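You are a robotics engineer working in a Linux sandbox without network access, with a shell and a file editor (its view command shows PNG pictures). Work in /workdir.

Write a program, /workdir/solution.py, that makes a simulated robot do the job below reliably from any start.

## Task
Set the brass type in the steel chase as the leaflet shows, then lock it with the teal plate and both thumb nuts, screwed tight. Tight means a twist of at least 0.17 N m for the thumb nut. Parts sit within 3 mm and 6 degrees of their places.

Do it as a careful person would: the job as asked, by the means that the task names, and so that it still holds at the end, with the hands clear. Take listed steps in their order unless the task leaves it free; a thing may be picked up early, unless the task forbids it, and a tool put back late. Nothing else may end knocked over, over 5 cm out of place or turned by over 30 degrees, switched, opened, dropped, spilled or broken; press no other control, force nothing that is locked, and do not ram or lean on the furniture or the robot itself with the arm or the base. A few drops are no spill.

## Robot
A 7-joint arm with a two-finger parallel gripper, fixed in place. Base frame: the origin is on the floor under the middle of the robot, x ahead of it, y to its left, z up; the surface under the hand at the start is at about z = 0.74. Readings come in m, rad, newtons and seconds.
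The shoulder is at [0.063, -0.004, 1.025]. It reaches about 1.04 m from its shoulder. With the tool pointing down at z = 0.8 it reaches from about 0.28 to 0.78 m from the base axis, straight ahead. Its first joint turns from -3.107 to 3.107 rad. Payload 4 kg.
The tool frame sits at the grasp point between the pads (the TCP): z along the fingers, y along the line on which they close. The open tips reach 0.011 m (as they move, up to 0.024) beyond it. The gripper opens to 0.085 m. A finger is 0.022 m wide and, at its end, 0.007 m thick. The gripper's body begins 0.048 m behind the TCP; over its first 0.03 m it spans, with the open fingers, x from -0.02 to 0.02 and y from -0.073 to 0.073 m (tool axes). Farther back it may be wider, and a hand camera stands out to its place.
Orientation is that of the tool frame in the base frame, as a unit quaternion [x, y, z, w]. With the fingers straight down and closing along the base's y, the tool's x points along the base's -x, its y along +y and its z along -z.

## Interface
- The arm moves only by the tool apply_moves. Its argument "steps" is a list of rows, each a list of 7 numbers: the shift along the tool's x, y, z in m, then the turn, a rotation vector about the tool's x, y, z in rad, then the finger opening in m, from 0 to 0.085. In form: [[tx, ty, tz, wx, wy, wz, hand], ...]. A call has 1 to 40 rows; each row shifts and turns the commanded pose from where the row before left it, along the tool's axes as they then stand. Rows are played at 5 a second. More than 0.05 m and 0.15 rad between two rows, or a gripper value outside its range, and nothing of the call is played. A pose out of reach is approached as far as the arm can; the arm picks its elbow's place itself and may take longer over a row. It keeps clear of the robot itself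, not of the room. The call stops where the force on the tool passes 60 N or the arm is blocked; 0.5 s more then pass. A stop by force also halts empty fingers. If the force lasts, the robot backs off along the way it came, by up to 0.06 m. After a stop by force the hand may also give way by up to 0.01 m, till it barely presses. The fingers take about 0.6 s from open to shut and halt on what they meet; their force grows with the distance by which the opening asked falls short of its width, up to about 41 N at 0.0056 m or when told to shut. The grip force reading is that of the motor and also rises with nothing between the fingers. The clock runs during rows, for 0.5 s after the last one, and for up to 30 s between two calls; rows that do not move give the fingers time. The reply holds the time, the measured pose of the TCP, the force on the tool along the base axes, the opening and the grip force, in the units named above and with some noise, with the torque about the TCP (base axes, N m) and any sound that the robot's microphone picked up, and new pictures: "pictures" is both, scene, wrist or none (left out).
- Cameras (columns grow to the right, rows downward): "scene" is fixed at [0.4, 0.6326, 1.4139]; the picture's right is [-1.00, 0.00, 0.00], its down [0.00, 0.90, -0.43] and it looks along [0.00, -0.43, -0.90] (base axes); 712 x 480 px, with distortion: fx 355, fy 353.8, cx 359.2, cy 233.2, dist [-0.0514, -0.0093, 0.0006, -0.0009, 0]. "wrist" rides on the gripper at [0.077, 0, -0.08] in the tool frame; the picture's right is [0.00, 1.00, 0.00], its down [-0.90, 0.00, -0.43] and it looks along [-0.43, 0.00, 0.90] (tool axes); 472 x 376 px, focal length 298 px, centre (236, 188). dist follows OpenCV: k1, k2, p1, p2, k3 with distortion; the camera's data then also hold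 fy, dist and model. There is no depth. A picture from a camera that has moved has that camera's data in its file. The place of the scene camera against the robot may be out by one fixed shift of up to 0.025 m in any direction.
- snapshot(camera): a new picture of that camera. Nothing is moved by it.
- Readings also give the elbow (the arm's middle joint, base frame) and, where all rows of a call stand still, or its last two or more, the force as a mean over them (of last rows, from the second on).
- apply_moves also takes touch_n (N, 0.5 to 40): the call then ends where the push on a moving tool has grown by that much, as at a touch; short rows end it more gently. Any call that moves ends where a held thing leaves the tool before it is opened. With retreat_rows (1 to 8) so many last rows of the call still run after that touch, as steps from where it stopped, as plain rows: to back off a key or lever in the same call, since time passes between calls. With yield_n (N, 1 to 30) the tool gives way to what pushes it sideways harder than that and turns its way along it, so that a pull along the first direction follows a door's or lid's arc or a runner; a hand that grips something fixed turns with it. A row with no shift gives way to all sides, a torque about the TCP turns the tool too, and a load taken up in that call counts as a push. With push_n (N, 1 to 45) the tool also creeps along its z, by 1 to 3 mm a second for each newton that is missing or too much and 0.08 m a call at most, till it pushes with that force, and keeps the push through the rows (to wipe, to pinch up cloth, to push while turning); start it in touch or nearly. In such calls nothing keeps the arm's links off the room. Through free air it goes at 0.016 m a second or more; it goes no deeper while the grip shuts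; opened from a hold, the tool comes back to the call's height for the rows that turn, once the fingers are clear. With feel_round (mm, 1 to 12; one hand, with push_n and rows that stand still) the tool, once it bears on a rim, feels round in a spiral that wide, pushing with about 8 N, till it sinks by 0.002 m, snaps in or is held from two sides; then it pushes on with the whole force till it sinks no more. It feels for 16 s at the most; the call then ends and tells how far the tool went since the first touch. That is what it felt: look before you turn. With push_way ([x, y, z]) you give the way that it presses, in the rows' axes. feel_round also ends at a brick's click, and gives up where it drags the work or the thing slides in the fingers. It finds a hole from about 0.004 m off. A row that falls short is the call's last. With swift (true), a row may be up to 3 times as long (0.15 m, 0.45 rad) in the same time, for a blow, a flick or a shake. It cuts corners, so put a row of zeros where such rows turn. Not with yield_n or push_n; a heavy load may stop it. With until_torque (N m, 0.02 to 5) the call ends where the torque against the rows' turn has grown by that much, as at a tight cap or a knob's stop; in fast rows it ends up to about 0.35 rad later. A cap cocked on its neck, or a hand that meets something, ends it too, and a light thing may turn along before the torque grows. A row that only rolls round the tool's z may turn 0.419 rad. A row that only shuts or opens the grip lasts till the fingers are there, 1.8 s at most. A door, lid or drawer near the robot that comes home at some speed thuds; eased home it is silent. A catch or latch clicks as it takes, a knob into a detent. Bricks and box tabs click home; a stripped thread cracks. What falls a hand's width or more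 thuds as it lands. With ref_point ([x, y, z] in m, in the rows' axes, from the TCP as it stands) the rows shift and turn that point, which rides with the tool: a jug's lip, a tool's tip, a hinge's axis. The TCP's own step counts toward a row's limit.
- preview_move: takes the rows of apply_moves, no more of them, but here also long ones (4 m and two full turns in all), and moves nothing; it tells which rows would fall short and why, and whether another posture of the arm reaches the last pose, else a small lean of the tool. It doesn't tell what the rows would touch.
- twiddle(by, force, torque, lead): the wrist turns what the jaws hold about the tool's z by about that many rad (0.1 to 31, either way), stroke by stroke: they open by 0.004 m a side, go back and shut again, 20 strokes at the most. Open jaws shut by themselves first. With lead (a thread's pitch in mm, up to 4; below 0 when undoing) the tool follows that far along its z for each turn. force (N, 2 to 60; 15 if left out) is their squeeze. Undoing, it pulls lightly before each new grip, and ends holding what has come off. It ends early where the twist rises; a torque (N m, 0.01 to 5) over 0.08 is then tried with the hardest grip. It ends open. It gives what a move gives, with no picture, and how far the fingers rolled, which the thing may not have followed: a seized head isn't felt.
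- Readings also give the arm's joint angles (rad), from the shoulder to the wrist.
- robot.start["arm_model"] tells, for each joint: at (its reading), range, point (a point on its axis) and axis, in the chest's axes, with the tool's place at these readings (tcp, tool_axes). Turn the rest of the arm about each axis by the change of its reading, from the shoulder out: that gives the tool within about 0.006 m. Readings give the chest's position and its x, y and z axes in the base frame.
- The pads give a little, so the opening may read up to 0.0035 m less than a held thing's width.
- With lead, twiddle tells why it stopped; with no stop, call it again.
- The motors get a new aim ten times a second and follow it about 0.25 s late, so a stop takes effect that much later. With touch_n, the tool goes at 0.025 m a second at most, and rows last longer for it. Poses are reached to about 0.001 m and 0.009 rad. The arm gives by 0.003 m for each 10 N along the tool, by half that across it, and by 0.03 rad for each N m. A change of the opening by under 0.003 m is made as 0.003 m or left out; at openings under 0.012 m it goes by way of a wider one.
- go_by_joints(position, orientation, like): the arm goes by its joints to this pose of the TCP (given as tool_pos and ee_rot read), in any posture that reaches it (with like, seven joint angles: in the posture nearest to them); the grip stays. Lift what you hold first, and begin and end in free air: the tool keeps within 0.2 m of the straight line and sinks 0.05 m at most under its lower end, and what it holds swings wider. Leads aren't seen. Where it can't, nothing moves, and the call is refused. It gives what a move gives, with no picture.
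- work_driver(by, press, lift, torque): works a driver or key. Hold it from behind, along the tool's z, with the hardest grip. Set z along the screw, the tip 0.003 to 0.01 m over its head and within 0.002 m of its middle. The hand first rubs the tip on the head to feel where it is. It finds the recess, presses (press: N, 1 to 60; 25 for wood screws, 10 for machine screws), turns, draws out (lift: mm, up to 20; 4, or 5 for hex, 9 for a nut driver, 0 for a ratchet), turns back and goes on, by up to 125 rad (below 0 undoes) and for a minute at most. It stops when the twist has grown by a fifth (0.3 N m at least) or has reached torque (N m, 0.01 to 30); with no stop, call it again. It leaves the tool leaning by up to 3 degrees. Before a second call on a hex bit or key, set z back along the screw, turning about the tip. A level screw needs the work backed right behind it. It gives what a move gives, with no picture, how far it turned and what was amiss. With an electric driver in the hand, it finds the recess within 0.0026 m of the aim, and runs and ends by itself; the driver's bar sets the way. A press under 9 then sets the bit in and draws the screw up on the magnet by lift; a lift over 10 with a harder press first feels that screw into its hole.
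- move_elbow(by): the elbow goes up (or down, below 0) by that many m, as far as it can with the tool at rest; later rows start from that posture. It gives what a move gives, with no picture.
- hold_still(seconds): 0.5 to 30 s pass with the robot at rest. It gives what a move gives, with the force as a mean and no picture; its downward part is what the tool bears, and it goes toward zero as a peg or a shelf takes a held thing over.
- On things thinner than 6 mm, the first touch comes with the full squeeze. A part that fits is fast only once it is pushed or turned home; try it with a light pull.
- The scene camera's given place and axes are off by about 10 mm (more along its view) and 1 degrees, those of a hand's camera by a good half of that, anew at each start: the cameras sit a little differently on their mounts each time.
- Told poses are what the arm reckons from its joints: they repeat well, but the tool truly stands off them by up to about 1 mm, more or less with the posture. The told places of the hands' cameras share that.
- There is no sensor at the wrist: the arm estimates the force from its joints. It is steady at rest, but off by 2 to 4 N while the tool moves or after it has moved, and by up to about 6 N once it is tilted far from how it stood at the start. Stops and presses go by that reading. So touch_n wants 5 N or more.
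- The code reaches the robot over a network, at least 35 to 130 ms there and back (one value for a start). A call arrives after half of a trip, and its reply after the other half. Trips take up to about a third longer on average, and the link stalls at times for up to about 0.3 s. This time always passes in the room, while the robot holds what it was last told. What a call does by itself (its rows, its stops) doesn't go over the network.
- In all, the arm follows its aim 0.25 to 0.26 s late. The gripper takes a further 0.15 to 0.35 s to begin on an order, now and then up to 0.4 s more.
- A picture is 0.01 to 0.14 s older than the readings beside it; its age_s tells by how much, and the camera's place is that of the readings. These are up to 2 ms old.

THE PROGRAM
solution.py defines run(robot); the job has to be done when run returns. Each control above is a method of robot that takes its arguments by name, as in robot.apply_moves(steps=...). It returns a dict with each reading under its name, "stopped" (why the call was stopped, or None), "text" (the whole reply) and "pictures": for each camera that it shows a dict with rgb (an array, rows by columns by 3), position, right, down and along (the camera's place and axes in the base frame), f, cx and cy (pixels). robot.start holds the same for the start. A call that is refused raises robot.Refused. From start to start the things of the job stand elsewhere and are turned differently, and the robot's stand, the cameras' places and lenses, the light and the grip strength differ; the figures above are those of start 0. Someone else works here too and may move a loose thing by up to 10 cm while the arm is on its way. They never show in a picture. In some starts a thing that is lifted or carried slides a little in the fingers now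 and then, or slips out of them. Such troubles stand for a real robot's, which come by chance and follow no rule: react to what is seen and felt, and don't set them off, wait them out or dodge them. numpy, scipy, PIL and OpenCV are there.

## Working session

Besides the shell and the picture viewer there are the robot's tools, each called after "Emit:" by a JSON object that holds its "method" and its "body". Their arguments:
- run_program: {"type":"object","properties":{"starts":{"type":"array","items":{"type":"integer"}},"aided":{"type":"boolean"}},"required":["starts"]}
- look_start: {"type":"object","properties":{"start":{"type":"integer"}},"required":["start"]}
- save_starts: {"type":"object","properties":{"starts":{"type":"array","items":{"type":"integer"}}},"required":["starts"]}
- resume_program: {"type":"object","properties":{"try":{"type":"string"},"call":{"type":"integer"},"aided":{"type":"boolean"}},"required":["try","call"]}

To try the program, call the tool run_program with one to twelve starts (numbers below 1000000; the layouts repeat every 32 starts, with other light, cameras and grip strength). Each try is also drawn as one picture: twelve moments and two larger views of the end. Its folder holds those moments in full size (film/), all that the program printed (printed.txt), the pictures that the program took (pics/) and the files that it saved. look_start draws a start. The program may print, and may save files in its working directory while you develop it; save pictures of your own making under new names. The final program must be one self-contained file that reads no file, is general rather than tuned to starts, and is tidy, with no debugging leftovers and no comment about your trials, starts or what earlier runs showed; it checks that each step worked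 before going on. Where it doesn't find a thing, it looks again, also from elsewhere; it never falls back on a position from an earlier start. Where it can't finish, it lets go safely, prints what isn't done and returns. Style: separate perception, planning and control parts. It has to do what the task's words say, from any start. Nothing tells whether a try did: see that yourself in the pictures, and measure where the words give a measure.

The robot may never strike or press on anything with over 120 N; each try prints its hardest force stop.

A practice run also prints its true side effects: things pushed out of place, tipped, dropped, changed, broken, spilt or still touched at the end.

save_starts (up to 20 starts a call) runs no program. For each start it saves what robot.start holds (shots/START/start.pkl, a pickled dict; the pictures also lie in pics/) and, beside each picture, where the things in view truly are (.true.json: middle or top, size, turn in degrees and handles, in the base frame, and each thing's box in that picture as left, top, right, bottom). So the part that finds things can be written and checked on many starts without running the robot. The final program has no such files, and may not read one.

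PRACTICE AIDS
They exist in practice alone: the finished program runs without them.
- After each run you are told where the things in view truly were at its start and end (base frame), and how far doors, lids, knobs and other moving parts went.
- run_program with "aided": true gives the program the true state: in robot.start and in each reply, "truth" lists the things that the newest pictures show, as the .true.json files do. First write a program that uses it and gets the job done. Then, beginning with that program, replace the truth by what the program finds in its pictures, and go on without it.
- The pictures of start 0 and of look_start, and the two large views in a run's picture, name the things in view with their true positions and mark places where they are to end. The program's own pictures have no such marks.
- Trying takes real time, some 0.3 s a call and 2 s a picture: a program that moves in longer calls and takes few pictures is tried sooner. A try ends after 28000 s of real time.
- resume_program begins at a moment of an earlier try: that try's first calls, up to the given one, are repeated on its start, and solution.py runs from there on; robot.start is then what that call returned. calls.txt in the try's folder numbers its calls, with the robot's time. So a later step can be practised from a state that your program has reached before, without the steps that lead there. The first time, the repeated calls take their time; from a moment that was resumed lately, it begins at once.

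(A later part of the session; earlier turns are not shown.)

```bash
cd /workdir; cat src/i_hand.py
```

```text
# =============================================================================
# Control: handling parts
# =============================================================================

ENTRY_GAP = 2.5 * MM
THREAD_PITCH = 1.0

# A nut is tight at 0.17 N m. It has to take the first torque, and is given the second if the grip allows.
PROOF_TORQUE, LAST_TORQUE = 0.23, 0.33
NUT_OPENING = 0.038

# How far a held part may have moved, in the tool's axes: without and with a turn between the pads.
HOLD_SLACKS = np.array([(0.7 * MM, 0.2 * MM, 3 * MM, 0.003, 0.003, 0.003), (2 * MM, 0.2 * MM, 1.5 * MM, 0.005, 0.06, 0.005)])


class Mishap(Exception):
    """A step did not work. Round point, if one is given, things may no longer lie as they were seen."""

    def __init__(self, what, point=None):
        super().__init__(what)
        self.point = point


class Hand:
    """The arm at work on the bench. held is the part between the fingers, in the tool's frame."""

    def __init__(self, arm, world):
        self.arm, self.world = arm, world
        self.held, self.grasp, self.width = None, None, 0.0
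        self.early_touch, self.missed = 0.0, []

    @property
    def shapes(self):
        return hand_shapes(round(max(self.arm.aim, self.arm.opening), 3), self.held)

    def above(self, T):
        return lifted(T, self.shapes, self.world)

    def is_free(self, T):
        return air_limits(self.world).clearance(T, self.shapes) > 3 * MM

    def check(self, went_well, doing):
        """Raise a Mishap if the held part has left the fingers or the arm was stopped."""
        arm = self.arm
        if self.held and not went_well:
            arm.play([], rest=2)
        if self.held and arm.opening < self.width - 4 * MM:
            name, self.held = self.held.kind.name, None
            raise Mishap(f"the {name} slipped out of the fingers", arm.T[:3, 3])
        if not went_well:
            raise Mishap(f"the arm was stopped while {doing}")

    def rise(self):
        top = self.above(self.arm.T)
        if top[2, 3] > self.arm.T[2, 3] + 2 * MM:
            self.check(self.arm.move(top, step=0.015), "rising")

    def keep_posture(self):
        """Bring the elbow back up if it has wandered, and untwist the wrist high over the table."""
        arm, bench = self.arm, self.world.bench
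        if abs(arm.joints[2]) > 0.4:
            arm.raise_elbow()
        if arm.is_twisted():
            hub = hub_pose(bench.middle, 0.42, bench.table + 0.25)
            arm.move(shift(z=0.04) @ arm.T)
            arm.move(pose(arm.T[:3, :3], hub[:3, 3]))
            if arm.T[2, 3] > bench.table + 0.16:
                arm.go_by_joints(hub)
        self.check(True, "turning the elbow")

    def travel(self, goal, opening=None):
        """Go through the air to a pose, and open or shut empty jaws on the way."""
        self.rise()
        self.keep_posture()
        if opening is not None:
            self.arm.aim = opening
        route = plan_route(self.arm.T, goal, self.shapes, self.world, self.held is not None)
        if route is None:
            raise Mishap("there is no free way")
        self.check(self.arm.move(*route, step=0.03 if self.held else 0.045), "travelling")

    def look_from(self, T):
        """A list with the picture from this pose, or an empty one if the hand does not get there."""
        try:
            self.travel(T, WIDE_OPEN)
        except Mishap:
            return []
        return [self.arm.look()]

    def withdraw(self):
        """Lift the hand well clear of the table."""
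        bench = self.world.bench
        self.rise()
        self.travel(hub_pose(bench.middle, 0.42, bench.table + 0.25))

    def creep(self, goal, touch=12.0):
        """Go straight to a pose near things. Returns whether nothing was in the way."""
        went_well = self.arm.move(goal, step=0.005, touch_n=touch)
        self.check(True, "creeping")
        return went_well

    def steady(self, goal, slack=0.3 * MM):
        """Take out what the last move left of its error."""
        for _ in range(2):
            if distance_across(self.arm.T[:3, 3], goal[:3, 3]) > slack:
                self.check(self.arm.move(goal, rest=1), "lining up")

    def let_go(self, spare):
        self.held = None
        self.arm.grip(self.width + spare)

    def hover_over(self, part, grasp):
        """Stand over a grasp and check in a picture that the part is there. Returns the grasp on it as seen.

        A part that was missed from here before, and then found again, is hidden by glare rather than gone.
        """
        world = self.world
        start = pose(p=0.02 * approach(grasp.goal)) @ grasp.goal
        self.travel(lifted(start, hand_shapes(grasp.opening), world), grasp.opening)
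        slack = levelly(2 * MM, 0.1) if part.flat else levelly(MM, 0.02)
        seen = confirm(grasp.part, [self.arm.look()], world.bench, world.parts(part), slack)
        if seen is None and all(distance_across(part.p, point) > 5 * MM for point in self.missed):
            self.missed.append(part.p)
            raise Mishap(f"the {part.kind.name} is not where it was seen", part.p)
        return grasp.on(seen or grasp.part)

    def take(self, part, grasp):
        arm, name = self.arm, part.kind.name
        grasp = self.hover_over(part, grasp)
        self.world.setbacks.append(grasp.goal)
        if not self.creep(grasp.goal):
            raise Mishap(f"the fingers met something on their way to the {name}", part.p)
        arm.grip(grasp.width - 8 * MM)
        if abs(arm.opening - grasp.width) > (2.5 if part.known else 5) * MM:
            arm.grip(grasp.opening)
            raise Mishap(f"the fingers did not shut on the {name}", part.p)
        T = squared_to(inverse(arm.T) @ grasp.part.T, np.array([0.0, 1.0, 0.0]))
        T[1, 3] = 0.0
        self.held, self.grasp, self.width, self.early_touch = grasp.part.at(T), grasp, arm.opening, 0.0
        self.world.loose.remove(part)
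        if not self.creep(pose(p=0.015 * approach(arm.T)) @ arm.T, touch=25):
            self.let_go(grasp.spare)
            raise Mishap(f"the {name} is stuck", part.p)
        self.rise()
        self.world.setbacks.pop()

    def put_down(self, end):
        """Stand the held part where end lies. If it touches equally early on two spots, it hangs that much lower."""
        goal = end.T @ inverse(self.held.T)
        self.travel(self.above(goal))
        self.creep(shift(z=-2 * MM) @ goal)
        early = self.arm.T[2, 3] - goal[2, 3]
        if early > 0.012 and abs(early - self.early_touch) > 3 * MM:
            self.early_touch = early
            self.world.setbacks.append(end.T)
            raise Mishap(f"the spot for the {end.kind.name} is not free", end.p)
        self.let_go(self.grasp.spare)
        self.world.loose.append(end)
        self.rise()

    def shove(self, start, end, opening):
        """Push a part along with the finger tips."""
        self.world.setbacks.append(start)
        self.travel(self.above(start), opening)
        if self.creep(start):
            self.creep(end, touch=15)
            back = start[:3, 3] - end[:3, 3]
            self.arm.push(3 * MM * back / np.linalg.norm(back))
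        self.rise()

    def bring(self, place):
        """Hold the part over its place, and see how it sits in the fingers and where the chase stands."""
        world = self.world
        self.travel(self.above(shift(z=0.012) @ world.chase @ place @ inverse(self.held.T)))
        view = self.arm.look()
        self.check(True, "looking")
        expected = self.held.at(view.tool @ self.held.T)
        seen, tipped = [confirm(expected, [view], world.bench, [], slack, view.tool[:3, :3]) for slack in HOLD_SLACKS]
        if seen is not None:
            self.held = seen.at(inverse(view.tool) @ seen.T)
        if seen is None or tipped is None or not holds_well(self.held, inverse(view.tool) @ tipped.T, self.grasp):
            raise Mishap(f"the {expected.kind.name} has slid in the fingers")
        if not world.refit_chase([view], levelly(1.5 * MM, 0.02), [seen]):
            raise Mishap("the chase is not as it was seen", world.bench.middle)

    def over_place(self, place, height, gap=0.0):
        """The tool pose that holds the part at a height over its place and a gap short of it."""
        return self.world.chase @ shift(gap, 0, height) @ place @ inverse(self.held.T)

    def height_over(self, place):
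        return self.arm.T[2, 3] - self.over_place(place, 0.0)[2, 3]

    def push_home(self, stroke):
        """Push along the channel, then ease off so that the row does not spring back when it is let go."""
        arm, way = self.arm, -self.world.chase[:3, 0]
        start = arm.T[:3, 3]
        self.check(arm.push(stroke * way, rest=1), "pushing home")
        strain = stroke - (arm.T[:3, 3] - start) @ way
        if strain > 0.6 * MM:
            arm.push((0.3 * MM - strain) * way)

    def set_type(self, place):
        """Lower a die or spacer into its channel and push it home."""
        arm = self.arm
        self.bring(shift(x=ENTRY_GAP) @ place)
        mouth = self.over_place(place, RAIL_HEIGHT + 2.5 * MM, ENTRY_GAP)
        if not self.creep(mouth):
            raise Mishap("something is in the way in the chase", carry(self.world.chase, place[:3, 3]))
        self.steady(mouth, 0.4 * MM)
        arm.push(-5.5 * MM * UP, step=2 * MM, rest=1)
        for aside in (1, -2, 3, -4):
            if self.height_over(place) > RAIL_HEIGHT - 1.2 * MM:
                arm.push(aside * MM * self.world.chase[:3, 1], rest=1)
        self.check(True, "entering")
        if self.height_over(place) > RAIL_HEIGHT - 1.2 * MM:
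            raise Mishap("the part does not enter its channel", carry(self.world.chase, place[:3, 3]))
        self.creep(self.over_place(place, -MM, ENTRY_GAP), touch=15)
        self.push_home(ENTRY_GAP + 1.5 * MM)
        self.let_go(5.5 * MM)
        self.rise()

    def find_studs(self, place, rim):
        """Lower the held plate or nut onto the studs, whose tops it meets at a height over its place."""
        self.bring(place)
        goal = self.over_place(place, rim + 1.5 * MM)
        if not self.creep(goal):
            raise Mishap("something lies on the studs", goal[:3, 3])
        self.steady(goal)
        self.arm.play([], rest=10, push_n=6, feel_round=2.5)
        self.check(True, "feeling for the studs")
        if self.height_over(place) > rim - 1.2 * MM:
            raise Mishap(f"the {self.held.kind.name} did not go onto the thread")

    def lay_plate(self, place):
        """Start the plate on the studs, let it slide down and press it onto the chase's floor."""
        arm, world = self.arm, self.world
        self.find_studs(place, STUD_HEIGHT)
        self.let_go(8 * MM)
        self.rise()
        opening = 0.035
        R = arm.T[:3, :3] @ rot_z(np.pi / 2)
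        top = carry(world.chase, (STUD_X, 0, PLATE_SIZE[2] + tip_reach(opening)))
        press = max((pose(R, top), pose(R @ rot_z(np.pi), top)), key=joint_room)
        self.travel(self.above(shift(z=0.02) @ press), opening)
        self.creep(shift(z=-2 * MM) @ press)
        seated = arm.T[2, 3] < press[2, 3] + 1.5 * MM
        self.rise()
        if not seated:
            raise Mishap("the plate does not go down", top)

    def over_stud(self, seat, height):
        """The tool pose, turned as it is now, whose fingers hold a nut that stands a height over its seat."""
        R = rot_z(lean_and_yaw(self.arm.T[:3, :3])[1]) @ DOWN
        return pose(R, seat + (height - NUT_HEIGHT / 2 + NUT_HOLD + tip_reach(2 * NUT_RADIUS)) * UP)

    def run_down(self, seat):
        """Turn the nut between the open fingers. Returns whether it took the proof torque."""
        for _ in range(6):
            self.check(self.arm.move(self.over_stud(seat, 2.5 * MM), rest=1), "lining up")
            if self.arm.twiddle(4 * np.pi, THREAD_PITCH, PROOF_TORQUE):
                return True
        return False

    def screw_on(self, place):
        """Start the held nut on its stud and run it down."""
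        self.find_studs(place, STUD_HEIGHT - PLATE_SIZE[2])
        seat = np.append(carry(self.arm.T, self.held.p)[:2], (self.world.chase @ place)[2, 3])
        self.held = None
        self.arm.twiddle(2 * np.pi, THREAD_PITCH, PROOF_TORQUE)
        self.run_down(seat)
        self.rise()

    def reach_round(self, nut):
        """Lower the open fingers round a nut that stands on its stud."""
        goal = pose(hub_pose(nut.p, 0, 0)[:3, :3], self.over_stud(nut.p, 2.5 * MM)[:3, 3])
        self.travel(lifted(goal, hand_shapes(NUT_OPENING), self.world), NUT_OPENING)
        if not self.creep(goal):
            raise Mishap("the fingers met something on their way to the nut", nut.p)

    def tighten(self, nut, place):
        """Turn a nut that is on its stud already. Returns whether it took the proof torque."""
        self.reach_round(nut)
        tight = self.run_down(np.append(nut.p[:2], (self.world.chase @ place)[2, 3]))
        if tight:
            self.arm.twiddle(1.0, THREAD_PITCH, LAST_TORQUE)
        self.rise()
        return tight

    def unscrew(self, nut):
        """Take a nut off its stud and hold it."""
        arm = self.arm
        self.reach_round(nut)
        for _ in range(6):
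            arm.twiddle(-4 * np.pi, THREAD_PITCH, 2 * PROOF_TORQUE)
            if arm.opening < 2 * NUT_RADIUS + 2 * MM:
                break
        else:
            raise Mishap("the nut does not come off", nut.p)
        arm.grip(2 * NUT_RADIUS - 8 * MM)
        self.grasp = Grasp(nut, (NUT_HOLD - NUT_HEIGHT / 2) * UP, DOWN, 2 * NUT_RADIUS)
        self.held, self.width = nut.at(inverse(self.grasp.tool)), arm.opening
        if not self.creep(shift(z=0.015) @ arm.T, touch=15):
            self.let_go(0.012)
            raise Mishap("the nut does not come off", nut.p)
```

```bash
cd /workdir; cat src/j_job.py; cat dev/hook.py dev/dv.sh dev/x_job.py dev/x_nut.py
```

```text
# =============================================================================
# The job
# =============================================================================

class GiveUp(Exception):
    """The job cannot be finished."""


def chase_guesses(arm):
    """Look over the table from high up, from ever more places. Yields the pictures and a rough pose of the chase."""
    views = []
    for reach, bearings in ((0.55, (0.5, 0.15, -0.2)), (0.45, (-0.35, 0.0, 0.35)), (0.62, (0.35, 0.0, -0.25))):
        fresh = []
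        for way in bearings:
            T = viewpoint(SHOULDER * (1, 1, 0) + reach * level(way) + TABLE_Z * UP, 0.39, way + np.pi)
            if arm.move(T) if views or fresh else arm.go_by_joints(T):
                fresh.append(arm.look())
        if not fresh:
            continue
        views += fresh
        arm.camera.mount = rough_mount(views)
        for view in views:
            view.mount_at(arm.camera.mount)
        score, chase = max(map(rough_chase, fresh), key=lambda match: match[0])
        if score > 0.16:
            yield list(views), chase


def measure_chase(arm, high_views, chase):
    """Find the leaflet, go round the chase and calibrate the camera. Returns the world and the pictures, or None."""
    middle = carry(chase, CHASE_MIDDLE)
    for aside in (-0.25, -0.08, 0.08, 0.25):
        T = plan_view(middle + (0.22, aside, 0.07), 0.36, 0.45, 0.0, arm.joints, lambda T: T[2, 3] > TABLE_Z + 0.27)
        if T is not None and arm.move(T):
            high_views.append(arm.look())
    world = World(Bench(chase, find_leaflet(high_views, TABLE_Z)))
    hand, views = Hand(arm, world), []
    for yaw, slant, distance in ((90, 0.44, 0.17), (90, 0.1, 0.24), (132, 0.35, 0.22), (180, 0.44, 0.22),
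                                 (222, 0.44, 0.22), (270, 0.1, 0.22), (270, 0.44, 0.17), (320, 0.44, 0.22)):
        T = viewpoint(middle, distance, np.radians(yaw), slant)
        if reachable(T) and hand.is_free(T):
            views += hand.look_from(T)
    for _, chase in sorted(map(rough_chase, views[1::2]), key=lambda match: -match[0]):
        mount, focal = arm.camera.mount, arm.camera.focal
        chase, share = calibrate(views, high_views, chase)
        if share > 0.7:
            return World(Bench(chase, find_leaflet(high_views, chase[2, 3] - CHASE_BASE))), views
        arm.camera.mount, arm.camera.focal = mount, focal
    hand.withdraw()
    return None


def get_bearings(arm):
    for high_views, chase in chase_guesses(arm):
        found = measure_chase(arm, high_views, chase)
        if found is not None:
            return found
    raise GiveUp("the chase was not found")


class Job:
    """Fills the places one after another: look, plan, act, check."""

    ATTEMPTS = 30

    def __init__(self, arm, world):
        self.arm, self.world = arm, world
        self.hand = Hand(arm, world)
        self.surveys, self.attempts = 0, [0] * len(PLACES)

    def look_at(self, point, distance, slant=0.0, directions=(0.0,)):
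        """Pictures of a point from those of the directions that the hand can get to."""
        views = []
        for toward in directions:
            T = plan_view(point, distance, slant, toward, self.arm.joints, self.is_free_for_view)
            if T is not None:
                views += self.hand.look_from(T)
        return views

    def look_round(self, point, distance, slant, directions):
        """As look_at, in the order that spares the last joint a long way back."""
        ordered = sorted(directions, key=lambda way: (way - bearing(point)) % (2 * np.pi), reverse=bool(self.arm.joints[6] > 0))
        return self.look_at(point, distance, slant, ordered)

    def is_free_for_view(self, T):
        return air_limits(self.world).clearance(T, hand_shapes(WIDE_OPEN)) > 3 * MM

    def sweep(self):
        """Pictures of the whole bench; each further sweep looks from another side."""
        bench, views = self.world.bench, []
        slant, toward = 0.4 * (self.surveys > 0), 2.1 * self.surveys
        self.surveys += 1
        for ahead, asides in ((0.125, np.linspace(0.36, -0.38, 6)), (0.0, np.linspace(-0.42, 0.42, 7)),
                              (-0.125, np.linspace(0.36, -0.38, 6))):
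            for aside in asides:
                views += self.look_at(bench.middle + (ahead, aside, -CHASE_BASE), 0.25, slant, [toward])
        return views

    def first_survey(self, chase_views):
        world, views = self.world, self.sweep()
        seeing = [view for view in views if view.sees(world.bench.middle)]
        chase, _ = calibrate(chase_views + seeing, [view for view in views if view not in seeing], world.chase)
        world.bench = Bench(chase, world.bench.leaflet)
        self.arm.camera.table_colour = table_colour(views)
        world.bench.find_boards(views)
        world.update(views)

    def search(self, point):
        """Look anew at all that lies within a hand's breadth of a point."""
        spot = np.array([*point[:2], self.world.bench.table])
        views = self.look_round(spot, 0.27, 0.4, bearing(spot) + np.radians((45, 135, 225, 315)))
        if len(views) > 1:
            self.world.update(views, spot, 0.13)

    def examine(self, part):
        """Look closely at a part from several sides. Returns the loose part that lies there now, or None."""
        if part.known:
            slant, directions = 0.6, bearing(part.p) + np.radians((65, 180, 295))
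        else:
            flat = squared_to(part.T, UP)
            side = flat[:3, abs(flat[2, :3]).argmin()]
            slant, directions = 0.85, np.arctan2(side[1], side[0]) + np.radians((0, 90, 180, 270))
        views = self.look_round(part.p, 0.14 + 0.7 * max(part.kind.size), slant, directions)
        if len(views) < 2:
            raise Mishap(f"there is no clear look at the {part.kind.name}", part.p)
        self.world.update(views, part.p, 0.04)
        return self.world.part_at(part.p, 0.02)

    def rearrange(self, part, place):
        """Turn or shift a part, or else one of its neighbours, or else push it to where it can be gripped."""
        hand, world = self.hand, self.world
        move = plan_rearranging(part, place, world)
        if move is None:
            part, move = plan_clearing(part, world) or (part, None)
        if move is not None:
            hand.take(part, move[0])
            return hand.put_down(move[1])
        stroke = plan_shoving(part, world)
        if stroke is None:
            world.setbacks.append(part.T)
            raise Mishap(f"there is no way to take the {part.kind.name}", part.p)
        hand.shove(*stroke)
        self.search(part.p + (stroke[1] - stroke[0])[:3, 3] / 2)

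    def fit(self, part, grasp, number):
        """Take a part to its place."""
        hand, world = self.hand, self.world
        place = PLACES[number][1]
        hand.take(part, grasp)
        world.doubted.add(number)
        if number in NUTS:
            hand.screw_on(place)
        elif number == PLATE:
            hand.lay_plate(place)
        else:
            hand.set_type(place)
            world.check_place(number, [self.arm.look()])

    def tighten(self, number):
        """Tighten a nut that stands on its stud, and see that it has gone down; else take it off again."""
        hand, world = self.hand, self.world
        tight = hand.tighten(world.started[number], PLACES[number][1])
        self.examine(world.in_place(number))
        if number not in world.started:
            raise Mishap("the nut has left its stud", world.in_place(number).p)
        nut = world.started.pop(number)
        if tight and world.sits_in(nut, number):
            return world.filled.add(number)
        world.doubted.add(number)
        hand.unscrew(nut)
        raise Mishap("the nut did not run down its stud")

    def advance(self, number):
        """Do one thing toward filling a place."""
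        world = self.world
        kind, place = PLACES[number]
        if number in world.doubted:
            self.examine(world.in_place(number))
            return world.doubted.discard(number)
        if number in world.started:
            return self.tighten(number)
        thought = in_the_way(number, world) or choose_part(kind, world)
        if thought is None:
            if self.surveys > 4:
                raise GiveUp(f"no {kind.name} was found")
            return world.update(self.sweep())
        part = self.examine(thought)
        if number in world.filled or number in world.started:
            return
        if part is None:
            raise Mishap(f"the {thought.kind.name} is not where it was seen", thought.p)
        if part.known and part.kind is not kind:
            if part is in_the_way(number, world):
                self.rearrange(part, next(T for other, T in PLACES if other is part.kind))
            return
        grasp = plan_fitting(part, place, world, surroundings(world, part))
        if grasp is not None and world.setbacks_near(grasp.goal) < 2:
            self.fit(part, grasp, number)
        else:
            self.rearrange(part, place)

    def empty_hand(self):
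        """Stand down whatever the hand still holds."""
        hand, world = self.hand, self.world
        for _ in range(4):
            if hand.held is None:
                return
            end = plan_standing_down(hand.held, hand.grasp, self.arm.T, world)
            try:
                hand.put_down(end)
            except Mishap as mishap:
                print("Trouble:", mishap)
                world.setbacks.append(end.T)
                if hand.held is None:
                    self.search(self.arm.T[:3, 3])
        if hand.held is not None:
            raise GiveUp("a part could not be put down")

    def recover(self, mishap):
        print("Trouble:", mishap)
        self.empty_hand()
        if mishap.point is not None:
            self.search(mishap.point)

    def fill(self, count):
        """Fill the first so many places, in their order."""
        while self.world.open_places() and self.world.open_places()[0] < count:
            number = self.world.open_places()[0]
            self.attempts[number] += 1
            if self.attempts[number] > self.ATTEMPTS:
                raise GiveUp(f"the {PLACES[number][0].name} would not go into its place")
            try:
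                self.advance(number)
            except Mishap as mishap:
                self.recover(mishap)

    def work(self):
        """Set the type, look it over once more, and lock it."""
        self.fill(PLATE)
        self.search(self.world.bench.middle)
        self.fill(len(PLACES))

    def finish(self):
        """Let go of anything that is still held, clear the work and say what is not done."""
        hand = self.hand
        with contextlib.suppress(Mishap):
            if hand.held is not None:
                hand.creep(shift(z=self.world.bench.table - self.arm.T[2, 3]) @ self.arm.T)
                hand.let_go(8 * MM)
        with contextlib.suppress(Mishap):
            hand.withdraw()
        missing = [PLACES[number][0].name for number in self.world.open_places()]
        print("Not in place: " + ", ".join(missing) if missing else "The type is set and locked.")


def run(robot):
    arm = Arm(robot)
    try:
        world, chase_views = get_bearings(arm)
    except (GiveUp, Mishap) as trouble:
        return print("Nothing is done:", trouble)
    job = Job(arm, world)
    try:
        job.first_survey(chase_views)
        job.work()
    except (GiveUp, robot.Refused) as trouble:
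        print("Giving up:", trouble)
    finally:
        job.finish()
import pickle, time, traceback, sys, os
np.set_printoptions(precision=1,suppress=True,linewidth=200)
LOG=[]; TAG=[None]; DEV=open('dev.txt','w',buffering=1); T0=time.process_time(); BASE=[0]; STATES={}
def dv(*a): print('#%d'%(len(LOG)-1+BASE[0]),*a,file=DEV)
_note=Arm.note
def _n(self,reply):
    reply['tag']=TAG[0]; LOG.append(reply); _note(self,reply)
    if reply.get('stopped'): dv('   STOP',TAG[0],reply['stopped'][:150],'F',reply['contact_force'],'p',self.T[:3,3]*1000)
    for k in reply:
        if ('out of reach' in k or 'short' in k) and TAG[0]!='raise_elbow': dv('   SHORT',k,reply[k])
Arm.note=_n
def save_log(): pickle.dump(LOG,open('log.pkl','wb')); pickle.dump(STATES,open('states.pkl','wb'))
def pd(p):
    if p is None: return 'None'
    t=np.degrees(min(np.arccos(np.clip(T[2,2],-1,1)) for T in p.poses()))
    return '%s%s@%s t%.0f%s'%(p.kind.name,'' if p.known else '?',(p.p*1000).round().astype(int),t,'f' if p.flat else '')
def err(A,B): E=inverse(A)@B; return '%s %s'%(E[:3,3]*1000,np.degrees(turn_vector(E[:3,:3])))
def lean(T): return int(np.degrees(np.arccos(min(1,-T[2,2]))))
def spy(cls,name,before=None,after=None):
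    f=getattr(cls,name)
    def g(self,*a,**k):
        old=TAG[0]; TAG[0]=name; m=before(self,*a) if before else None
        try: r=f(self,*a,**k)
        finally: TAG[0]=old
        if after: after(self,r,m,*a)
        return r
    setattr(cls,name,g)
def _st(job,n):
    STATES[len(LOG)-1+BASE[0]]=pickle.dumps(dict(bench=job.world.bench.__dict__,cam=job.arm.camera.__dict__,filled=job.world.filled,setbacks=job.world.setbacks,doubted=job.world.doubted,started={n:p.T for n,p in job.world.started.items()},
        loose=[(p.kind.name,p.T,p.known,p.flat,p.handled) for p in job.world.loose],aim=job.arm.aim))
    dv('== place',n,PLACES[n][0].name,'cpu %.0f'%(time.process_time()-T0))
def restore(robot,path,call):
    s=pickle.loads(pickle.load(open(path+'/states.pkl','rb'))[call]); BASE[0]=call
    cam=Camera.__new__(Camera); cam.__dict__.update(s['cam']); arm=Arm.__new__(Arm); arm.robot,arm.camera,arm.aim=robot,cam,s['aim']; arm.note(robot.start)
    b=Bench.__new__(Bench); b.__dict__.update(s['bench']); w=World(b); w.filled=s['filled']; w.setbacks=s['setbacks']
    for n,T,k,f,h in s['loose']: p=Part(KINDS[n],T,0,k); p.flat,p.handled=f,h; w.loose.append(p)
    w.doubted=s.get('doubted',set()); w.started={n:Part(KINDS['nut'],T) for n,T in s.get('started',{}).items()}
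    return Job(arm,w)
spy(Job,'advance',_st); spy(Arm,'raise_elbow')
spy(Job,'examine',None,lambda s,r,m,p:dv(' examine',pd(p),'->',pd(r),'d',(r.p-p.p)*1000 if r else ''))
spy(Job,'search',lambda s,p:dv(' search',p*1000),lambda s,r,m,p:dv('  found',[pd(q) for q in s.world.loose if distance_across(q.p,p)<.14]))
spy(Job,'first_survey',None,lambda s,r,m,v:dv('survey',len(s.world.loose),[pd(q) for q in s.world.loose]))
spy(Job,'sweep',lambda s:dv('sweep'))
NM=[0]; MAXM=[14]
def _mis(s,m):
    dv(' MISHAP',m); NM[0]+=1
    if NM[0]>MAXM[0]: raise GiveUp('dev: too many mishaps')
spy(Job,'recover',_mis)
spy(Hand,'hover_over',None,lambda s,r,m,p,g:dv(' hover',err(g.part.T,r.part.T),'lean',lean(g.goal),'spare',round(g.spare*1000)))
spy(Hand,'take',None,lambda s,r,m,p,g:dv(' took w%.1f'%(s.width*1000),err(inverse(g.tool),s.held.T),'F',s.arm.force))
spy(Hand,'put_down',None,lambda s,r,m,e:dv(' put',pd(e),'lean',lean(s.arm.T)))
spy(Hand,'bring',lambda s,p:(s.held.T,s.world.chase),lambda s,r,m,p:dv(' bring hold',err(pose(p=m[0][:3,3]),pose(s.held.T[:3,:3]@m[0][:3,:3].T,s.held.p)),'chase',err(m[1]@p,s.world.chase@p)))
for n in('set_type','lay_plate','screw_on','tighten','unscrew'): spy(Hand,n)
spy(Hand,'shove',lambda s,a,b,o:dv(' shove',a[:3,3]*1000,b[:3,3]*1000,'lean',lean(a)))
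spy(Arm,'go_by_joints',lambda s,T:dv(' BYJOINTS',s.joints))
spy(World,'check_place',lambda s,n,v:n in s.filled,lambda s,r,m,n,v:dv('  UNFILLED',n) if m and n not in s.filled else None)
spy(Hand,'find_studs',None,lambda s,r,m,p,rim:dv(' studs h %.1f'%(1000*(s.height_over(p)-rim)),s.arm.reply.get('the tool went since the first touch'),s.arm.force))
spy(Hand,'let_go',lambda s,x:dv(' let go F',s.arm.force,'p',s.arm.T[:3,3]*1000))
spy(Arm,'twiddle',None,lambda s,r,m,*a:dv(' twiddle',r,s.T[:3,3]*1000,{k:v for k,v in s.reply.items() if k not in ('text','pictures','truth','tag','elbow','joint angles','chest position','chest axes','ee_rot','time_s','tool_pos','contact_force','finger_force','mean force','stopped')}))
_sits=World.sits_in
def _s(w,p,n):
    r=_sits(w,p,n)
    if not r or n>=PLATE or TAG[0] not in('search','examine','sweep'): dv(' check',n,r,err(w.in_place(n).T,max(p.poses(),key=lambda T:np.trace(T[:3,:3].T@w.in_place(n).T[:3,:3]))))
    return r
World.sits_in=_s
_run=run
def guarded(f):
    def g(robot):
        try: f(robot)
        except Exception: traceback.print_exc(file=sys.stdout)
        save_log(); print('calls',len(LOG),'cpu %.0f'%(time.process_time()-T0))
    return g
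#!/bin/bash
# dv.sh run from to
awk -v a=$2 -v b=$3 '{n=substr($1,2)+0; if(n>=a && n<=b) print}' /workdir/runs/$1/dev.txt | grep -v "check [0-9]* True" | sed 's/the commanded pose[^F]*F/F/; s/the force on the tool changed by as much as was asked/touch/; s/stopped in row/row/; s/  */ /g' | cut -c1-${4:-170}
run=guarded(_run)
def probe(job,n,torque):
    hand,arm,w=job.hand,job.arm,job.world
    hand.reach_round(w.in_place(n)); arm.move(hand.over_stud(w.in_place(n).p,0)); arm.grip(0.0,5)
    def tz(): 
        arm.note(arm.robot.hold_still(seconds=.6)); return arm.reply['wrist_torque'][2]
    y0=lean_and_yaw(arm.T[:3,:3])[1]; out=[tz()]
    for k in range(torque):
        arm.play([(0,0,0,0,0,.012)],rest=2); snd=arm.reply.get('sound'); t=tz(); out.append('%.3f:%.2f%s'%(wrap(lean_and_yaw(arm.T[:3,:3])[1]-y0),t,snd or ''))
    dv('probe',n,*out); arm.grip(NUT_OPENING); hand.rise()
def x(robot):
    job=restore(robot,'/workdir/runs/015_start0',644); hand,arm,w=job.hand,job.arm,job.world
    job.work(); job.finish(); save_log()
    probe(job,18,12)
    nut=w.in_place(19); w.filled.discard(19); hand.unscrew(nut); dv('unscrewed',arm.T[:3,3]*1000); job.empty_hand(); job.work(); save_log()
    hand.reach_round(w.in_place(18))
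    for t in (.35,.5,.7,1.0,1.5):
        r=arm.twiddle(2.0,1.0,t); dv('strip',t,r,arm.reply.get('sound'),arm.reply['text'][-200:])
    hand.rise()
run=guarded(x)
```

```bash
cd /workdir; cat src/g_grasps.py; cat src/b_shapes.py
```

```text
# =============================================================================
# Planning: grasps and places to put things down
# =============================================================================

# How high over a part's foot the finger tips hold it on its way into the chase.
TYPE_HOLD, PLATE_HOLD, NUT_HOLD = 0.011, 0.0058, 0.0028
LEANS = np.radians((0, -12, 12, -22, 22, -32, 32, -40, 40, -50, 50, -58, 58, -68, 68))
LEAST_ROOM = 1.3 * MM


class Grasp:
    """A part's pose, the tool's pose in its frame, its width between the pads and the jaws' spare room."""

    def __init__(self, part, tips, R, width, cost=0.0):
        self.part, self.width, self.cost = part, width, cost
        self.tool = pose(R, tips - tip_reach(width) * R[:, 2])
        self.spare = 0.012

    @property
    def goal(self):
        return self.part.T @ self.tool

    @property
    def opening(self):
        return self.width + self.spare

    def on(self, part):
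        """The same grasp on the part where it lies elsewhere."""
        twin = copy.copy(self)
        twin.part = part
        return twin


def surroundings(world, without=None):
    """All that the hand may not touch near the table: the loose parts come first, the flat ground last."""
    bench = world.bench
    return Obstacles([part.box for part in world.parts(without)] + chase_boxes(world.chase) + bench.walls()
                     + [(T, half + (MM, MM, 0)) for T, half in bench.boards] + [bench.top()])


def approach(T):
    """The way that leads out of a grasp at T: as steeply up as the pads allow."""
    back = UP - (UP @ T[:3, 1]) * T[:3, 1]
    return back / np.linalg.norm(back)


def grasp_room(grasp, T, obstacles):
    """The least room round the hand as it comes to T and shuts."""
    return min(obstacles.clearance(T, hand_shapes(grasp.opening)), obstacles.clearance(T, hand_shapes(grasp.width)),
               obstacles.clearance(pose(p=0.015 * approach(T)) @ T, hand_shapes(grasp.opening)))


def can_take(grasp, obstacles):
    """Whether the hand gets to the grasp, with narrower jaws if need be."""
    if not reachable(grasp.goal) or not reachable(shift(z=0.045) @ grasp.goal):
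        return False
    for spare in (0.012, 0.007) if grasp.part.known else (0.015, 0.010):
        grasp.spare = spare
        if grasp_room(grasp, grasp.goal, obstacles) > LEAST_ROOM:
            return True
    return False


def fitting_grasps(part):
    """The grasps from straight above with which a part that stands flat can go into its place."""
    kind, grasps = part.kind, []
    half = kind.half
    if kind.name == "plate":
        holds, spin, width = [(0, y, PLATE_HOLD) for y in (0, -0.01, 0.01)], np.pi / 2, kind.size[0]
    elif kind.name == "nut":
        holds, spin, width = [(0, 0, NUT_HOLD)], 0.0, kind.size[0]
    else:
        shifts = (0, -0.012, 0.012) if kind.name == "border" else (max(0.0, PAD_HALF + 1.2 * MM - half[0]),)
        holds, spin, width = [(x, 0, TYPE_HOLD) for x in shifts], 0.0, DEPTH
    for T, hold, side in itertools.product(part.poses(), holds, (0, np.pi)):
        if part.flat and part.known and T[2, 2] > 0.99:
            grasps.append(Grasp(part.at(T), hold - half[2] * UP, rot_z(spin + side) @ DOWN, width,
                                100 * np.hypot(*hold[:2]) + 0.3 * (side > 0)))
    return grasps


def plan_fitting(part, place, world, obstacles):
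    """The best grasp that takes the part straight to a place in the chase, or None."""
    grasps = [grasp for grasp in fitting_grasps(part)
              if reachable(world.chase @ place @ grasp.tool) and can_take(grasp, obstacles)]
    return min(grasps, default=None, key=lambda grasp: (
        grasp.cost - 100 * grasp.spare - 300 * min(grasp_room(grasp, grasp.goal, obstacles), 3 * MM)
        - 3 * min(joint_room(grasp.goal), 0.3)))


def pad_cover(kind, tips, R):
    """The area of the part's side that a pad covers, and how far its middle is from the part's."""
    low, high = kind.body
    across = np.nonzero(abs(R[:, 1]) < 0.5)[0]
    cells = (np.indices((12, 12)).reshape(2, -1).T + 0.5) / 12
    if kind.name == "nut":
        low, high = (-0.006, -0.006, low[2]), (0.006, 0.006, high[2])
    low, high = np.array(low), np.array(high)
    window = np.maximum(low, tips - 0.03)[across], np.minimum(high, tips + 0.03)[across]
    points = np.zeros((len(cells), 3))
    points[:, across] = window[0] + cells * (window[1] - window[0])
    local = (points - tips) @ R
    under = (abs(local[:, 0]) < PAD_HALF - MM) & (local[:, 2] < -0.5 * MM) & (local[:, 2] > -0.03)
    if not under.any():
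        return 0.0, 0.0
    return under.mean() * np.prod(window[1] - window[0]), np.linalg.norm(points[under].mean(0))


def underside(part):
    """The one of the part's own directions that points down."""
    return -squared_to(part.T, UP)[2, :3].round()


def loose_grasps(part):
    """Grasps across any two faces that stand about upright, with the hand leaning along them."""
    kind, down, grasps = part.kind, underside(part), []
    twins = [part.at(T) for T in part.poses()[:9]] if kind.name == "nut" else [part]
    axes = [k for k in ((1,) if kind.name == "nut" else range(3)) if kind.size[k] < 0.06 and down[k] == 0]
    least_area = (40 if min(kind.size) < 0.013 else 90) * MM ** 2
    asides = [a for a in np.array((0, -4, 4, -8, 8, -15, 15, -28, 28)) * MM if abs(a) < 0.009 + max(kind.size) / 6]
    for axis, sign, lean, aside in itertools.product(axes, (-1, 1), LEANS, asides):
        y = sign * np.eye(3)[axis]
        z = turn(lean * y) @ down
        R = np.c_[np.cross(y, z), y, z]
        drop = R[:, 0] @ down
        deepest = (abs(down) @ kind.half - 2.3 * MM - PAD_HALF * abs(drop) - aside * drop) / np.cos(lean)
        for deep in np.unique(np.minimum(np.array((6, 3, 0.5, -2, -4)) * MM, deepest)):
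            tips = deep * z + aside * R[:, 0]
            area, offset = pad_cover(kind, tips, R)
            if area > least_area:
                cost = 80 * MM ** 2 / min(area, 220 * MM ** 2) + 50 * offset + 0.4 * (axis == 2) + 0.3 * (axis != 1)
                grasps += [Grasp(twin, tips, R, kind.size[axis], cost) for twin in twins]
    return grasps


def free_spots(part, world):
    """Level spots within easy reach that have room for the part and the hand, the best first."""
    bench = world.bench
    radius = np.linalg.norm(np.sort(part.kind.half)[1:])
    spots = bench.grid(0.012, 0.0).reshape(-1, 3).astype(float)
    spots[:, 2] = bench.ground(spots)
    away = spots - bench.middle
    reach = np.hypot(*(spots - SHOULDER)[:, :2].T)
    good = (away[:, 0] > 0.05 + radius - bench.FRONT) & (away[:, 0] < 0.13) & (abs(away[:, 1]) < 0.42)
    good &= (reach > 0.38) & (reach < 0.66)
    for angle in np.radians(np.arange(0, 360, 30)):
        good &= bench.ground(spots + (radius + 0.008) * level(angle)) == spots[:, 2]
    spots, reach = spots[good], reach[good]
    things = Obstacles([other.box for other in world.parts(part)] + chase_boxes(world.chase))
    room = things.distances(spots + 0.01 * UP).min(1) - radius
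    costs = -4 * np.minimum(room, 0.06) + 0.3 * np.linalg.norm(spots - part.p, axis=1) + 0.6 * abs(reach - 0.53)
    chosen = []
    for k in np.argsort(costs):
        if room[k] > 0.012 and len(chosen) < 10 and all(distance_across(spots[k], s) > 0.035 for s in chosen):
            chosen.append(spots[k])
    return chosen


def standing_on(part, down):
    """The part at the origin's level, with one of its own directions pointing down."""
    R = Rotation.align_vectors([-UP], [down])[0].as_matrix()
    twin = part.at(pose(R, abs(down) @ part.kind.half * UP))
    twin.flat, twin.handled = True, part.handled + 1
    return twin


def carrying_options(part, downs):
    """Costs, grasps and the ways in which these could stand the part down again, the handiest first."""
    options = []
    rests = [standing_on(part, down) for down in downs]
    for grasp, rest in itertools.product(loose_grasps(part), rests):
        T = rest.T @ grasp.tool
        floor = lowest(T, hand_shapes(grasp.width)) if abs(T[2, 1]) < 0.1 else 0.0
        if floor > 1.5 * MM:
            leans = np.arccos(np.minimum([-T[2, 2], -grasp.goal[2, 2]], 1))
            options.append((grasp.cost + leans @ leans - 200 * min(floor, 3 * MM), grasp, rest))
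    return sorted(options, key=lambda option: option[0])


def better_sides(part):
    """The sides, a quarter turn away, on which the part would stand more upright."""
    return [down for down in np.vstack([np.eye(3), -np.eye(3)])
            if down @ underside(part) == 0 and standing_on(part, down).uprightness > part.uprightness]


def plan_landing(grasp, rest, spots, obstacles, is_wanted):
    """The part as it lies when this grasp has stood it on one of the spots, or None."""
    def ease(end):
        T = end.T @ grasp.tool
        return min(joint_room(T), 0.5) - 0.1 * abs(joint_angles(T)[6])

    for spot in spots:
        ends = [rest.at(pose(rot_z(yaw), spot) @ rest.T) for yaw in np.radians(np.arange(0, 360, 20))]
        ends = [end for end in ends if joint_room(end.T @ grasp.tool) > 0.15]
        for end in sorted(ends, key=ease, reverse=True)[:9]:
            if grasp_room(grasp, end.T @ grasp.tool, obstacles) > LEAST_ROOM and is_wanted(end):
                return end
    return None


def plan_move(part, world, is_wanted):
    """A grasp and a free spot for a part, stood more upright where that can be done.

    is_wanted judges the part as it would then lie. Returns the grasp and that part, or None.
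    """
    obstacles, spots = surroundings(world, part), free_spots(part, world)
    for downs in (better_sides(part) if part.known or part.handled else [], [underside(part)]):
        options = [(cost + world.setbacks_near(grasp.goal) - 3 * min(joint_room(grasp.goal), 0.25), grasp, rest)
                   for cost, grasp, rest in carrying_options(part, downs) if reachable(grasp.goal)]
        options.sort(key=lambda option: option[0])
        takeable = ((grasp, rest) for _, grasp, rest in options if can_take(grasp, obstacles))
        for grasp, rest in itertools.islice(takeable, 8):
            end = plan_landing(grasp, rest, spots, obstacles, is_wanted)
            if end is not None:
                return grasp, end
    return None


def plan_rearranging(part, place, world):
    """A move that brings a part nearer to the state in which it can go into its place, or None."""
    obstacles, turning = surroundings(world, part), {}

    def is_wanted(end):
        if end.uprightness == 1:
            return not end.known or plan_fitting(end, place, world, obstacles) is not None
        side = tuple(underside(end))
        if side not in turning:
            turning[side] = [grasp for _, grasp, _ in carrying_options(end, better_sides(end))[:40]]
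        grasps = (grasp.on(end) for grasp in turning[side] if joint_room(end.T @ grasp.tool) > 0.2)
        return any(can_take(grasp, obstacles) for grasp in itertools.islice(grasps, 6))

    return plan_move(part, world, is_wanted)


def plan_stroke(part, way, aside, distance, obstacles):
    """The tool poses at the start and end of a level push on a part, and the jaws' opening; or None."""
    opening = 0.03 if max(part.kind.size) > 0.05 and not aside else 0.004
    shapes, thing = hand_shapes(opening), Obstacles([part.box])
    heights = np.arange(part.corners[:, 2].min() + 2.5 * MM, part.corners[:, 2].max() - 3 * MM, 2 * MM)
    for height, lean, side in itertools.product(heights, LEANS[:9], (0, np.pi)):
        T = pose(rot_z(np.arctan2(way[1], way[0]) + side) @ rot_y(lean) @ DOWN, part.p + aside * np.cross(UP, way))
        T[:2, 3] -= tip_reach(opening) * T[:2, 2]
        T[2, 3] += height - lowest(T, shapes)
        if not reachable(T):
            continue
        starts = (pose(p=-back * way) @ T for back in np.arange(0.01, 0.12, 3 * MM))
        start = next((S for S in starts
                      if all(thing.clearance(shift(z=rise) @ S, shapes) > 4 * MM for rise in (0, 0.012, 0.024))), None)
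        if start is None:
            continue
        path = [shift(z=rise) @ start for rise in (0.045, 0.02)]
        path += [pose(p=along * way) @ start for along in np.linspace(0, distance + 5 * MM, 12)]
        if all(reachable(T) and obstacles.clearance(T, shapes) > LEAST_ROOM for T in path):
            return start, path[-1], opening
    return None


def pushed(part, way, aside, distance):
    """The motion that a level push gives a part; a push aside from its middle turns it."""
    if not aside:
        return pose(p=distance * way)
    beyond = (0.3 * max(part.kind.size)) ** 2 / aside
    pivot, R = part.p - beyond * np.cross(UP, way), rot_z(-np.arctan(distance / (aside + beyond)))
    return pose(R, pivot - R @ pivot)


def plan_shoving(part, world):
    """For a part that cannot be gripped: a push after which it can be, as plan_stroke gives it; or None."""
    obstacles, body = surroundings(world, part), pack([(np.eye(4), part.kind.half)])
    allowed = np.minimum(obstacles.clearances(part.T, body), 0) - 1.5 * MM
    rest = part.at(squared_to(part.T, UP))
    if part.kind.name == "plate":
        rest.T[:3, :3] = rot_z(heading(part.T @ pose(rot_z(np.pi / 2))) - np.pi / 2)
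    grasps = sorted(loose_grasps(rest), key=lambda grasp: grasp.cost)
    grasps = list({grasp.tool[:3, :3].round(2).tobytes(): grasp for grasp in reversed(grasps)}.values())
    ways = [sign * side for T in (rest.T, world.chase) for side in T[:3, :3].T if abs(side[2]) < 0.5 for sign in (1, -1)]
    for distance, share, way in itertools.product((0.015, 0.03, 0.05, 0.08, 0.12), (0, 0.6, -0.6), ways):
        aside = share * abs(np.cross(UP, way) @ rest.T[:3, :3]) @ part.kind.half
        path = [pushed(part, way, aside, along) @ part.T for along in np.arange(4 * MM, distance, 4 * MM)]
        end = rest.at(pushed(part, way, aside, distance) @ rest.T)
        end.T[2, 3] += world.bench.ground(end.corners).max() - end.corners[:, 2].min()
        if (0 < abs(aside) < 0.012 or end.corners[:, 0].min() < world.bench.low[0] + 0.03
                or obstacles.clearance(end.T, body) < -MM
                or any((obstacles.clearances(T, body) < allowed).any() for T in path)
                or not any(joint_room(end.T @ grasp.tool) > 0.2 and can_take(grasp.on(end), obstacles) for grasp in grasps)):
            continue
        stroke = plan_stroke(part, way, aside, distance, obstacles)
        if stroke is not None and world.setbacks_near(stroke[0]) < 2:
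            return stroke
    return None


def plan_clearing(part, world):
    """A move for one of the part's neighbours that makes room round it, or None."""
    neighbours = [other for other in world.loose
                  if other is not part and Obstacles([part.box]).clearances(np.eye(4), pack([other.box]), 0.04)[0] < 0.03]
    for other in sorted(neighbours, key=lambda other: distance_across(other.p, part.p)):
        move = plan_move(other, world, lambda end: distance_across(end.p, part.p) > 0.08)
        if move is not None:
            return other, move
    return None


def plan_standing_down(held, grasp, tool, world):
    """Where to put a part that is in the hand but cannot go on: on a free spot, or else where it was."""
    rest = standing_on(held, underside(held.at(tool @ held.T)))
    spots = [spot for spot in free_spots(held.at(tool @ held.T), world)
             if all(distance_across(spot, failed[:3, 3]) > 0.03 for failed in world.setbacks)]
    return plan_landing(grasp, rest, spots, surroundings(world), lambda _: True) or grasp.part


def holds_well(held, tipped, grasp):
    """Whether a part sits in the fingers nearly enough as it was meant to; tipped is its pose if it has turned."""
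    meant = inverse(grasp.tool)
    along, _, down = held.p - meant[:3, 3]
    tilt = np.arccos(min(tipped[:3, 2] @ meant[:3, 2], 1))
    return abs(along) < 3 * MM and -2.5 * MM < down < 3 * MM and tilt < np.radians(8)


def in_the_way(number, world):
    """The loose part that lies in or near a place, or None."""
    home = world.in_place(number)
    room = Obstacles([(home.T @ shift(x=0.006), home.kind.half + (0.005, 0.007, 0.03))])
    return next((part for part in world.loose if room.clearance(np.eye(4), pack([part.box])) < 0), None)


def choose_part(kind, world):
    """The loose part that is, or is likeliest to be, of a kind; None if there is none."""
    wanted = [PLACES[number][0] for number in world.open_places()]
    seen = [part.kind for part in world.loose if part.known]

    def cost(part):
        if part.known and part.kind is kind:
            doubt = 0.0
        elif not part.known and kind.glyph:
            doubt = 2.0 + 2.0 * ((part.kind.name == "border") != (kind.name == "border"))
        elif seen.count(part.kind) > wanted.count(part.kind) or not part.known:
            doubt = 4.0
        else:
            return np.inf
        failures = sum(distance_across(part.p, failed[:3, 3]) < 0.03 for failed in world.setbacks)
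        return doubt + failures + 0.5 * (part.uprightness < 1) + 0.3 * (not part.flat) + distance_across(part.p, world.bench.middle)

    part = min(world.loose, key=cost, default=None)
    return part if part is not None and cost(part) < 7 else None


# =============================================================================
# Shapes: the parts (origin in the middle, x along the row, y glyph-up, z out of the face)
# =============================================================================

BRASS, WOOD, TEAL, FACE, GLYPH, BLACK, TABLE, MAT, RIM = range(9)
DEPTH, DIE_HEIGHT, RELIEF = 0.020, 0.023, 0.003
MAT_HEIGHT = 0.006
LEAFLET_WIDTH, LEAFLET_HEIGHT = 0.445, 0.33
PLATE_SIZE, HOLE_X, HOLE_RADIUS = (0.0538, 0.1159, 0.0098), 0.011, 0.00355
NUT_RADIUS, NUT_HEIGHT, NUT_WALL, BORE_RADIUS = 0.0121, 0.0117, 0.010, 0.0031


def arc(x, y, a, b, start, end, n):
    return [(x + a * np.cos(t), y + b * np.sin(t)) for t in np.radians(np.linspace(start, end, n))]


def mirrored(half):
    return half + [(-x, y) for x, y in half[::-1] if x]


def half_turned(half):
    return half + [(-x, -y) for x, y in half]


# The width of each die and the outlines of its glyph as it looks from above, in millimetres.
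GLYPHS = {
    "K": (18.4, [[(7.8, -8), (7.8, 8), (4.3, 8), (4.3, 1.3), (-3.5, 8), (-7.8, 8), (-1.2, 1.2), (-7.8, -8),
                  (-3.8, -8), (1.6, -0.8), (4.3, -3), (4.3, -8)]]),
    "N": (19.9, [half_turned([(8.4, -8), (8.4, 8), (5.4, 8), (-5.1, -2.6), (-5.1, 8)])]),
    "A": (19.7, [mirrored([(3.5, -4.7), (4.7, -8), (8.3, -8), (2.1, 8)]), [(-2.1, -1.3), (0, 4.3), (2.1, -1.3)]]),
    "H": (20.4, [mirrored([(5.3, -1.7), (5.3, -8), (8.7, -8), (8.7, 8), (5.3, 8), (5.3, 1.7)])]),
    "T": (16.3, [mirrored([(1.7, -8), (1.7, 4.7), (6.7, 4.7), (6.7, 8)])]),
    "U": (21.6, [arc(0, -1, 9.2, 7, 180, 360, 11) + [(9.2, 8), (5.8, 8)] + arc(0, -1, 5.8, 3.6, 360, 180, 9)
                 + [(-5.8, 8), (-9.2, 8)]]),
    "O": (20.8, [arc(0, 0, 8.9, 8, 0, 340, 18), arc(0, 0, 5.5, 4.8, 340, 0, 18)]),
    "Y": (18.9, [mirrored([(1.6, -8), (1.6, -1), (8.3, 8), (4.2, 8), (0, 2.3)])]),
    "heart": (15.9, [mirrored([(0, -6.3), (1.9, -3.8)] + arc(3.1, 2.6, 3.25, 4.1, -35, 150, 7) + [(0, 4)])]),
    "leaf": (17.6, [[(0.85, -7.9)] + arc(0, 1.9, 4.55, 6.4, -79, 259, 14) + [(-0.85, -7.9)],
                    [(-0.35, -3), (0.35, -3), (0.35, 5.5), (-0.35, 5.5)]]),
    "star": (17.9, [[(r * np.cos(t), r * np.sin(t) - 0.6)
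                     for r, t in zip((7.9, 3.3) * 5, np.radians(90 + 36 * np.arange(10)))]]),
    "border": (52.4, [half_turned([(23, 0), (17.9, 5.15), (13.4, 0.7), (8.9, 5.15), (4.5, 0.7), (0, 5.15),
                                   (-4.5, 0.7), (-8.9, 5.15), (-13.4, 0.7), (-17.9, 5.15)])]),
}


def face_points(low, high, step):
    """Points spread over the faces of a box, with their normals and areas."""
    low, high = np.array(low), np.array(high)
    points, normals, areas = [], [], []
    for axis, side in itertools.product(range(3), (-1, 1)):
        counts = np.where(np.arange(3) == axis, 1, np.ceil((high - low) / step)).astype(int)
        cells = (np.indices(counts).reshape(3, -1).T + 0.5) / counts
        cells[:, axis] = side > 0
        points.append(low + cells * (high - low))
        normals += [side * np.eye(3)[axis]] * len(cells)
        areas += [np.prod(np.delete(high - low, axis)) / len(cells)] * len(cells)
    return np.vstack(points), np.array(normals), np.array(areas)


def box_lines(low, high):
    loop = [(low[0], low[1]), (high[0], low[1]), (high[0], high[1]), (low[0], high[1])]
    return loop_lines(loop, high[2]) + loop_lines(loop, low[2]) + [((*p, low[2]), (*p, high[2])) for p in loop]


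def circle_lines(x, y, z, radius, n):
    radius /= np.cos(np.pi / n)
    return loop_lines(arc(x, y, radius, radius, 0, 360 - 360 / n, n), z)


class Kind:
    """The shape and look of one kind of part.

    turns are the rotations that leave it as it was; rests are the ways in which it can lie.
    """

    def __init__(self, name, size, material, glyph=None, turns=(np.eye(3),), rests=(np.eye(3),)):
        self.name, self.size, self.material = name, np.array(size), material
        self.glyph, self.turns, self.rests = glyph, turns, rests
        self.half = self.size / 2
        self.body = (-self.half, self.half - RELIEF * UP * (glyph is not None))
        self.coarse_skin, self.fine_skin = [self.skin(max(self.size) ** 0.5 * k) for k in (0.036, 0.014)]
        self.edges, self.outline = [along_lines(lines, 1.2 * MM) for lines in (self.lines(), box_lines(*self.body))]

    def skin(self, step):
        points, normals, areas = face_points(*self.body, step)
        materials = np.full(len(points), self.material)
        if self.glyph is not None:
            materials[normals[:, 2] > 0] = FACE
        return points, normals, areas, materials

    def lines(self):
        lines = box_lines(*self.blocks()[0])
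        for loop in self.glyph or []:
            lines += loop_lines(np.array(loop) * MM, self.half[2])
        return lines

    def blocks(self):
        bevel = 0.2 * MM * (self.material == WOOD)
        return [(self.body[0] + bevel, self.body[1] - bevel)]


class Plate(Kind):
    def lines(self):
        return box_lines(*self.body) + [line for s in (-1, 1)
                                        for line in circle_lines(HOLE_X, s * STUD_Y, self.half[2], HOLE_RADIUS, 14)]


class Nut(Kind):
    def skin(self, step):
        points, normals, areas = face_points(self.body[0] + (NUT_HEIGHT - NUT_WALL) * UP, self.body[1], step)
        radii = np.hypot(points[:, 0], points[:, 1])
        wall = normals[:, 2] == 0
        normals[wall, :2] = points[wall, :2] / radii[wall, None]
        points[wall, :2] = normals[wall, :2] * NUT_RADIUS
        areas[wall] *= np.pi / 4
        keep = wall | ((radii < NUT_RADIUS) & (radii > BORE_RADIUS))
        return points[keep], normals[keep], areas[keep], np.full(keep.sum(), self.material)

    def lines(self):
        return circle_lines(0, 0, self.half[2], NUT_RADIUS, 36) + circle_lines(0, 0, self.half[2], BORE_RADIUS, 14)

    def blocks(self):
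        return []


def make_kinds():
    same, half_turn = np.eye(3), rot_z(np.pi)
    on_sides = (same, rot_x(np.pi), rot_x(np.pi / 2), rot_x(-np.pi / 2), rot_y(np.pi / 2), rot_y(-np.pi / 2))
    flips = (same, rot_x(np.pi), rot_y(np.pi), half_turn)
    kinds = [Kind(name, (width * MM, DEPTH, DIE_HEIGHT), BRASS, loops, rests=on_sides[:4 if name == "border" else 6])
             for name, (width, loops) in GLYPHS.items()]
    kinds += [Kind("spacer", (0.014, DEPTH, DEPTH), WOOD, turns=flips, rests=(same, rot_y(np.pi / 2))),
              Plate("plate", PLATE_SIZE, TEAL, turns=flips[:2]),
              Nut("nut", (2 * NUT_RADIUS, 2 * NUT_RADIUS, NUT_HEIGHT), BRASS,
                  turns=[rot_z(a) for a in np.radians(np.arange(0, 360, 20))])]
    kinds = {kind.name: kind for kind in kinds}
    for name in ("H", "N", "O", "border"):
        kinds[name].turns = (same, half_turn)
    return kinds


KINDS = make_kinds()

# The forme as the leaflet sets it: each row from the closed end of its channel on.
ROWS = (("spacer", "K", "N", "A", "H", "T", "spacer"),
        ("spacer", "heart", "U", "O", "Y", "leaf", "spacer"),
        ("border", "star", "border"))


def make_places():
    """Each kind of part with its pose in the chase, in the leaflet's order."""
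    places = []
    for number, row in enumerate(ROWS):
        x = 0.0
        for kind in map(KINDS.get, row):
            places.append((kind, shift(x + kind.half[0], (1 - number) * ROW_PITCH, kind.half[2])))
            x += kind.size[0]
    places.append((KINDS["plate"], shift(STUD_X - HOLE_X, 0, PLATE_SIZE[2] / 2)))
    return places + [(KINDS["nut"], shift(STUD_X, s * STUD_Y, PLATE_SIZE[2] + NUT_HEIGHT / 2)) for s in (1, -1)]


PLACES = make_places()
PLATE = sum(map(len, ROWS))
NUTS = (PLATE + 1, PLATE + 2)
PLACE_SLACK, PLACE_TURN = 2 * MM, np.radians(5)
```

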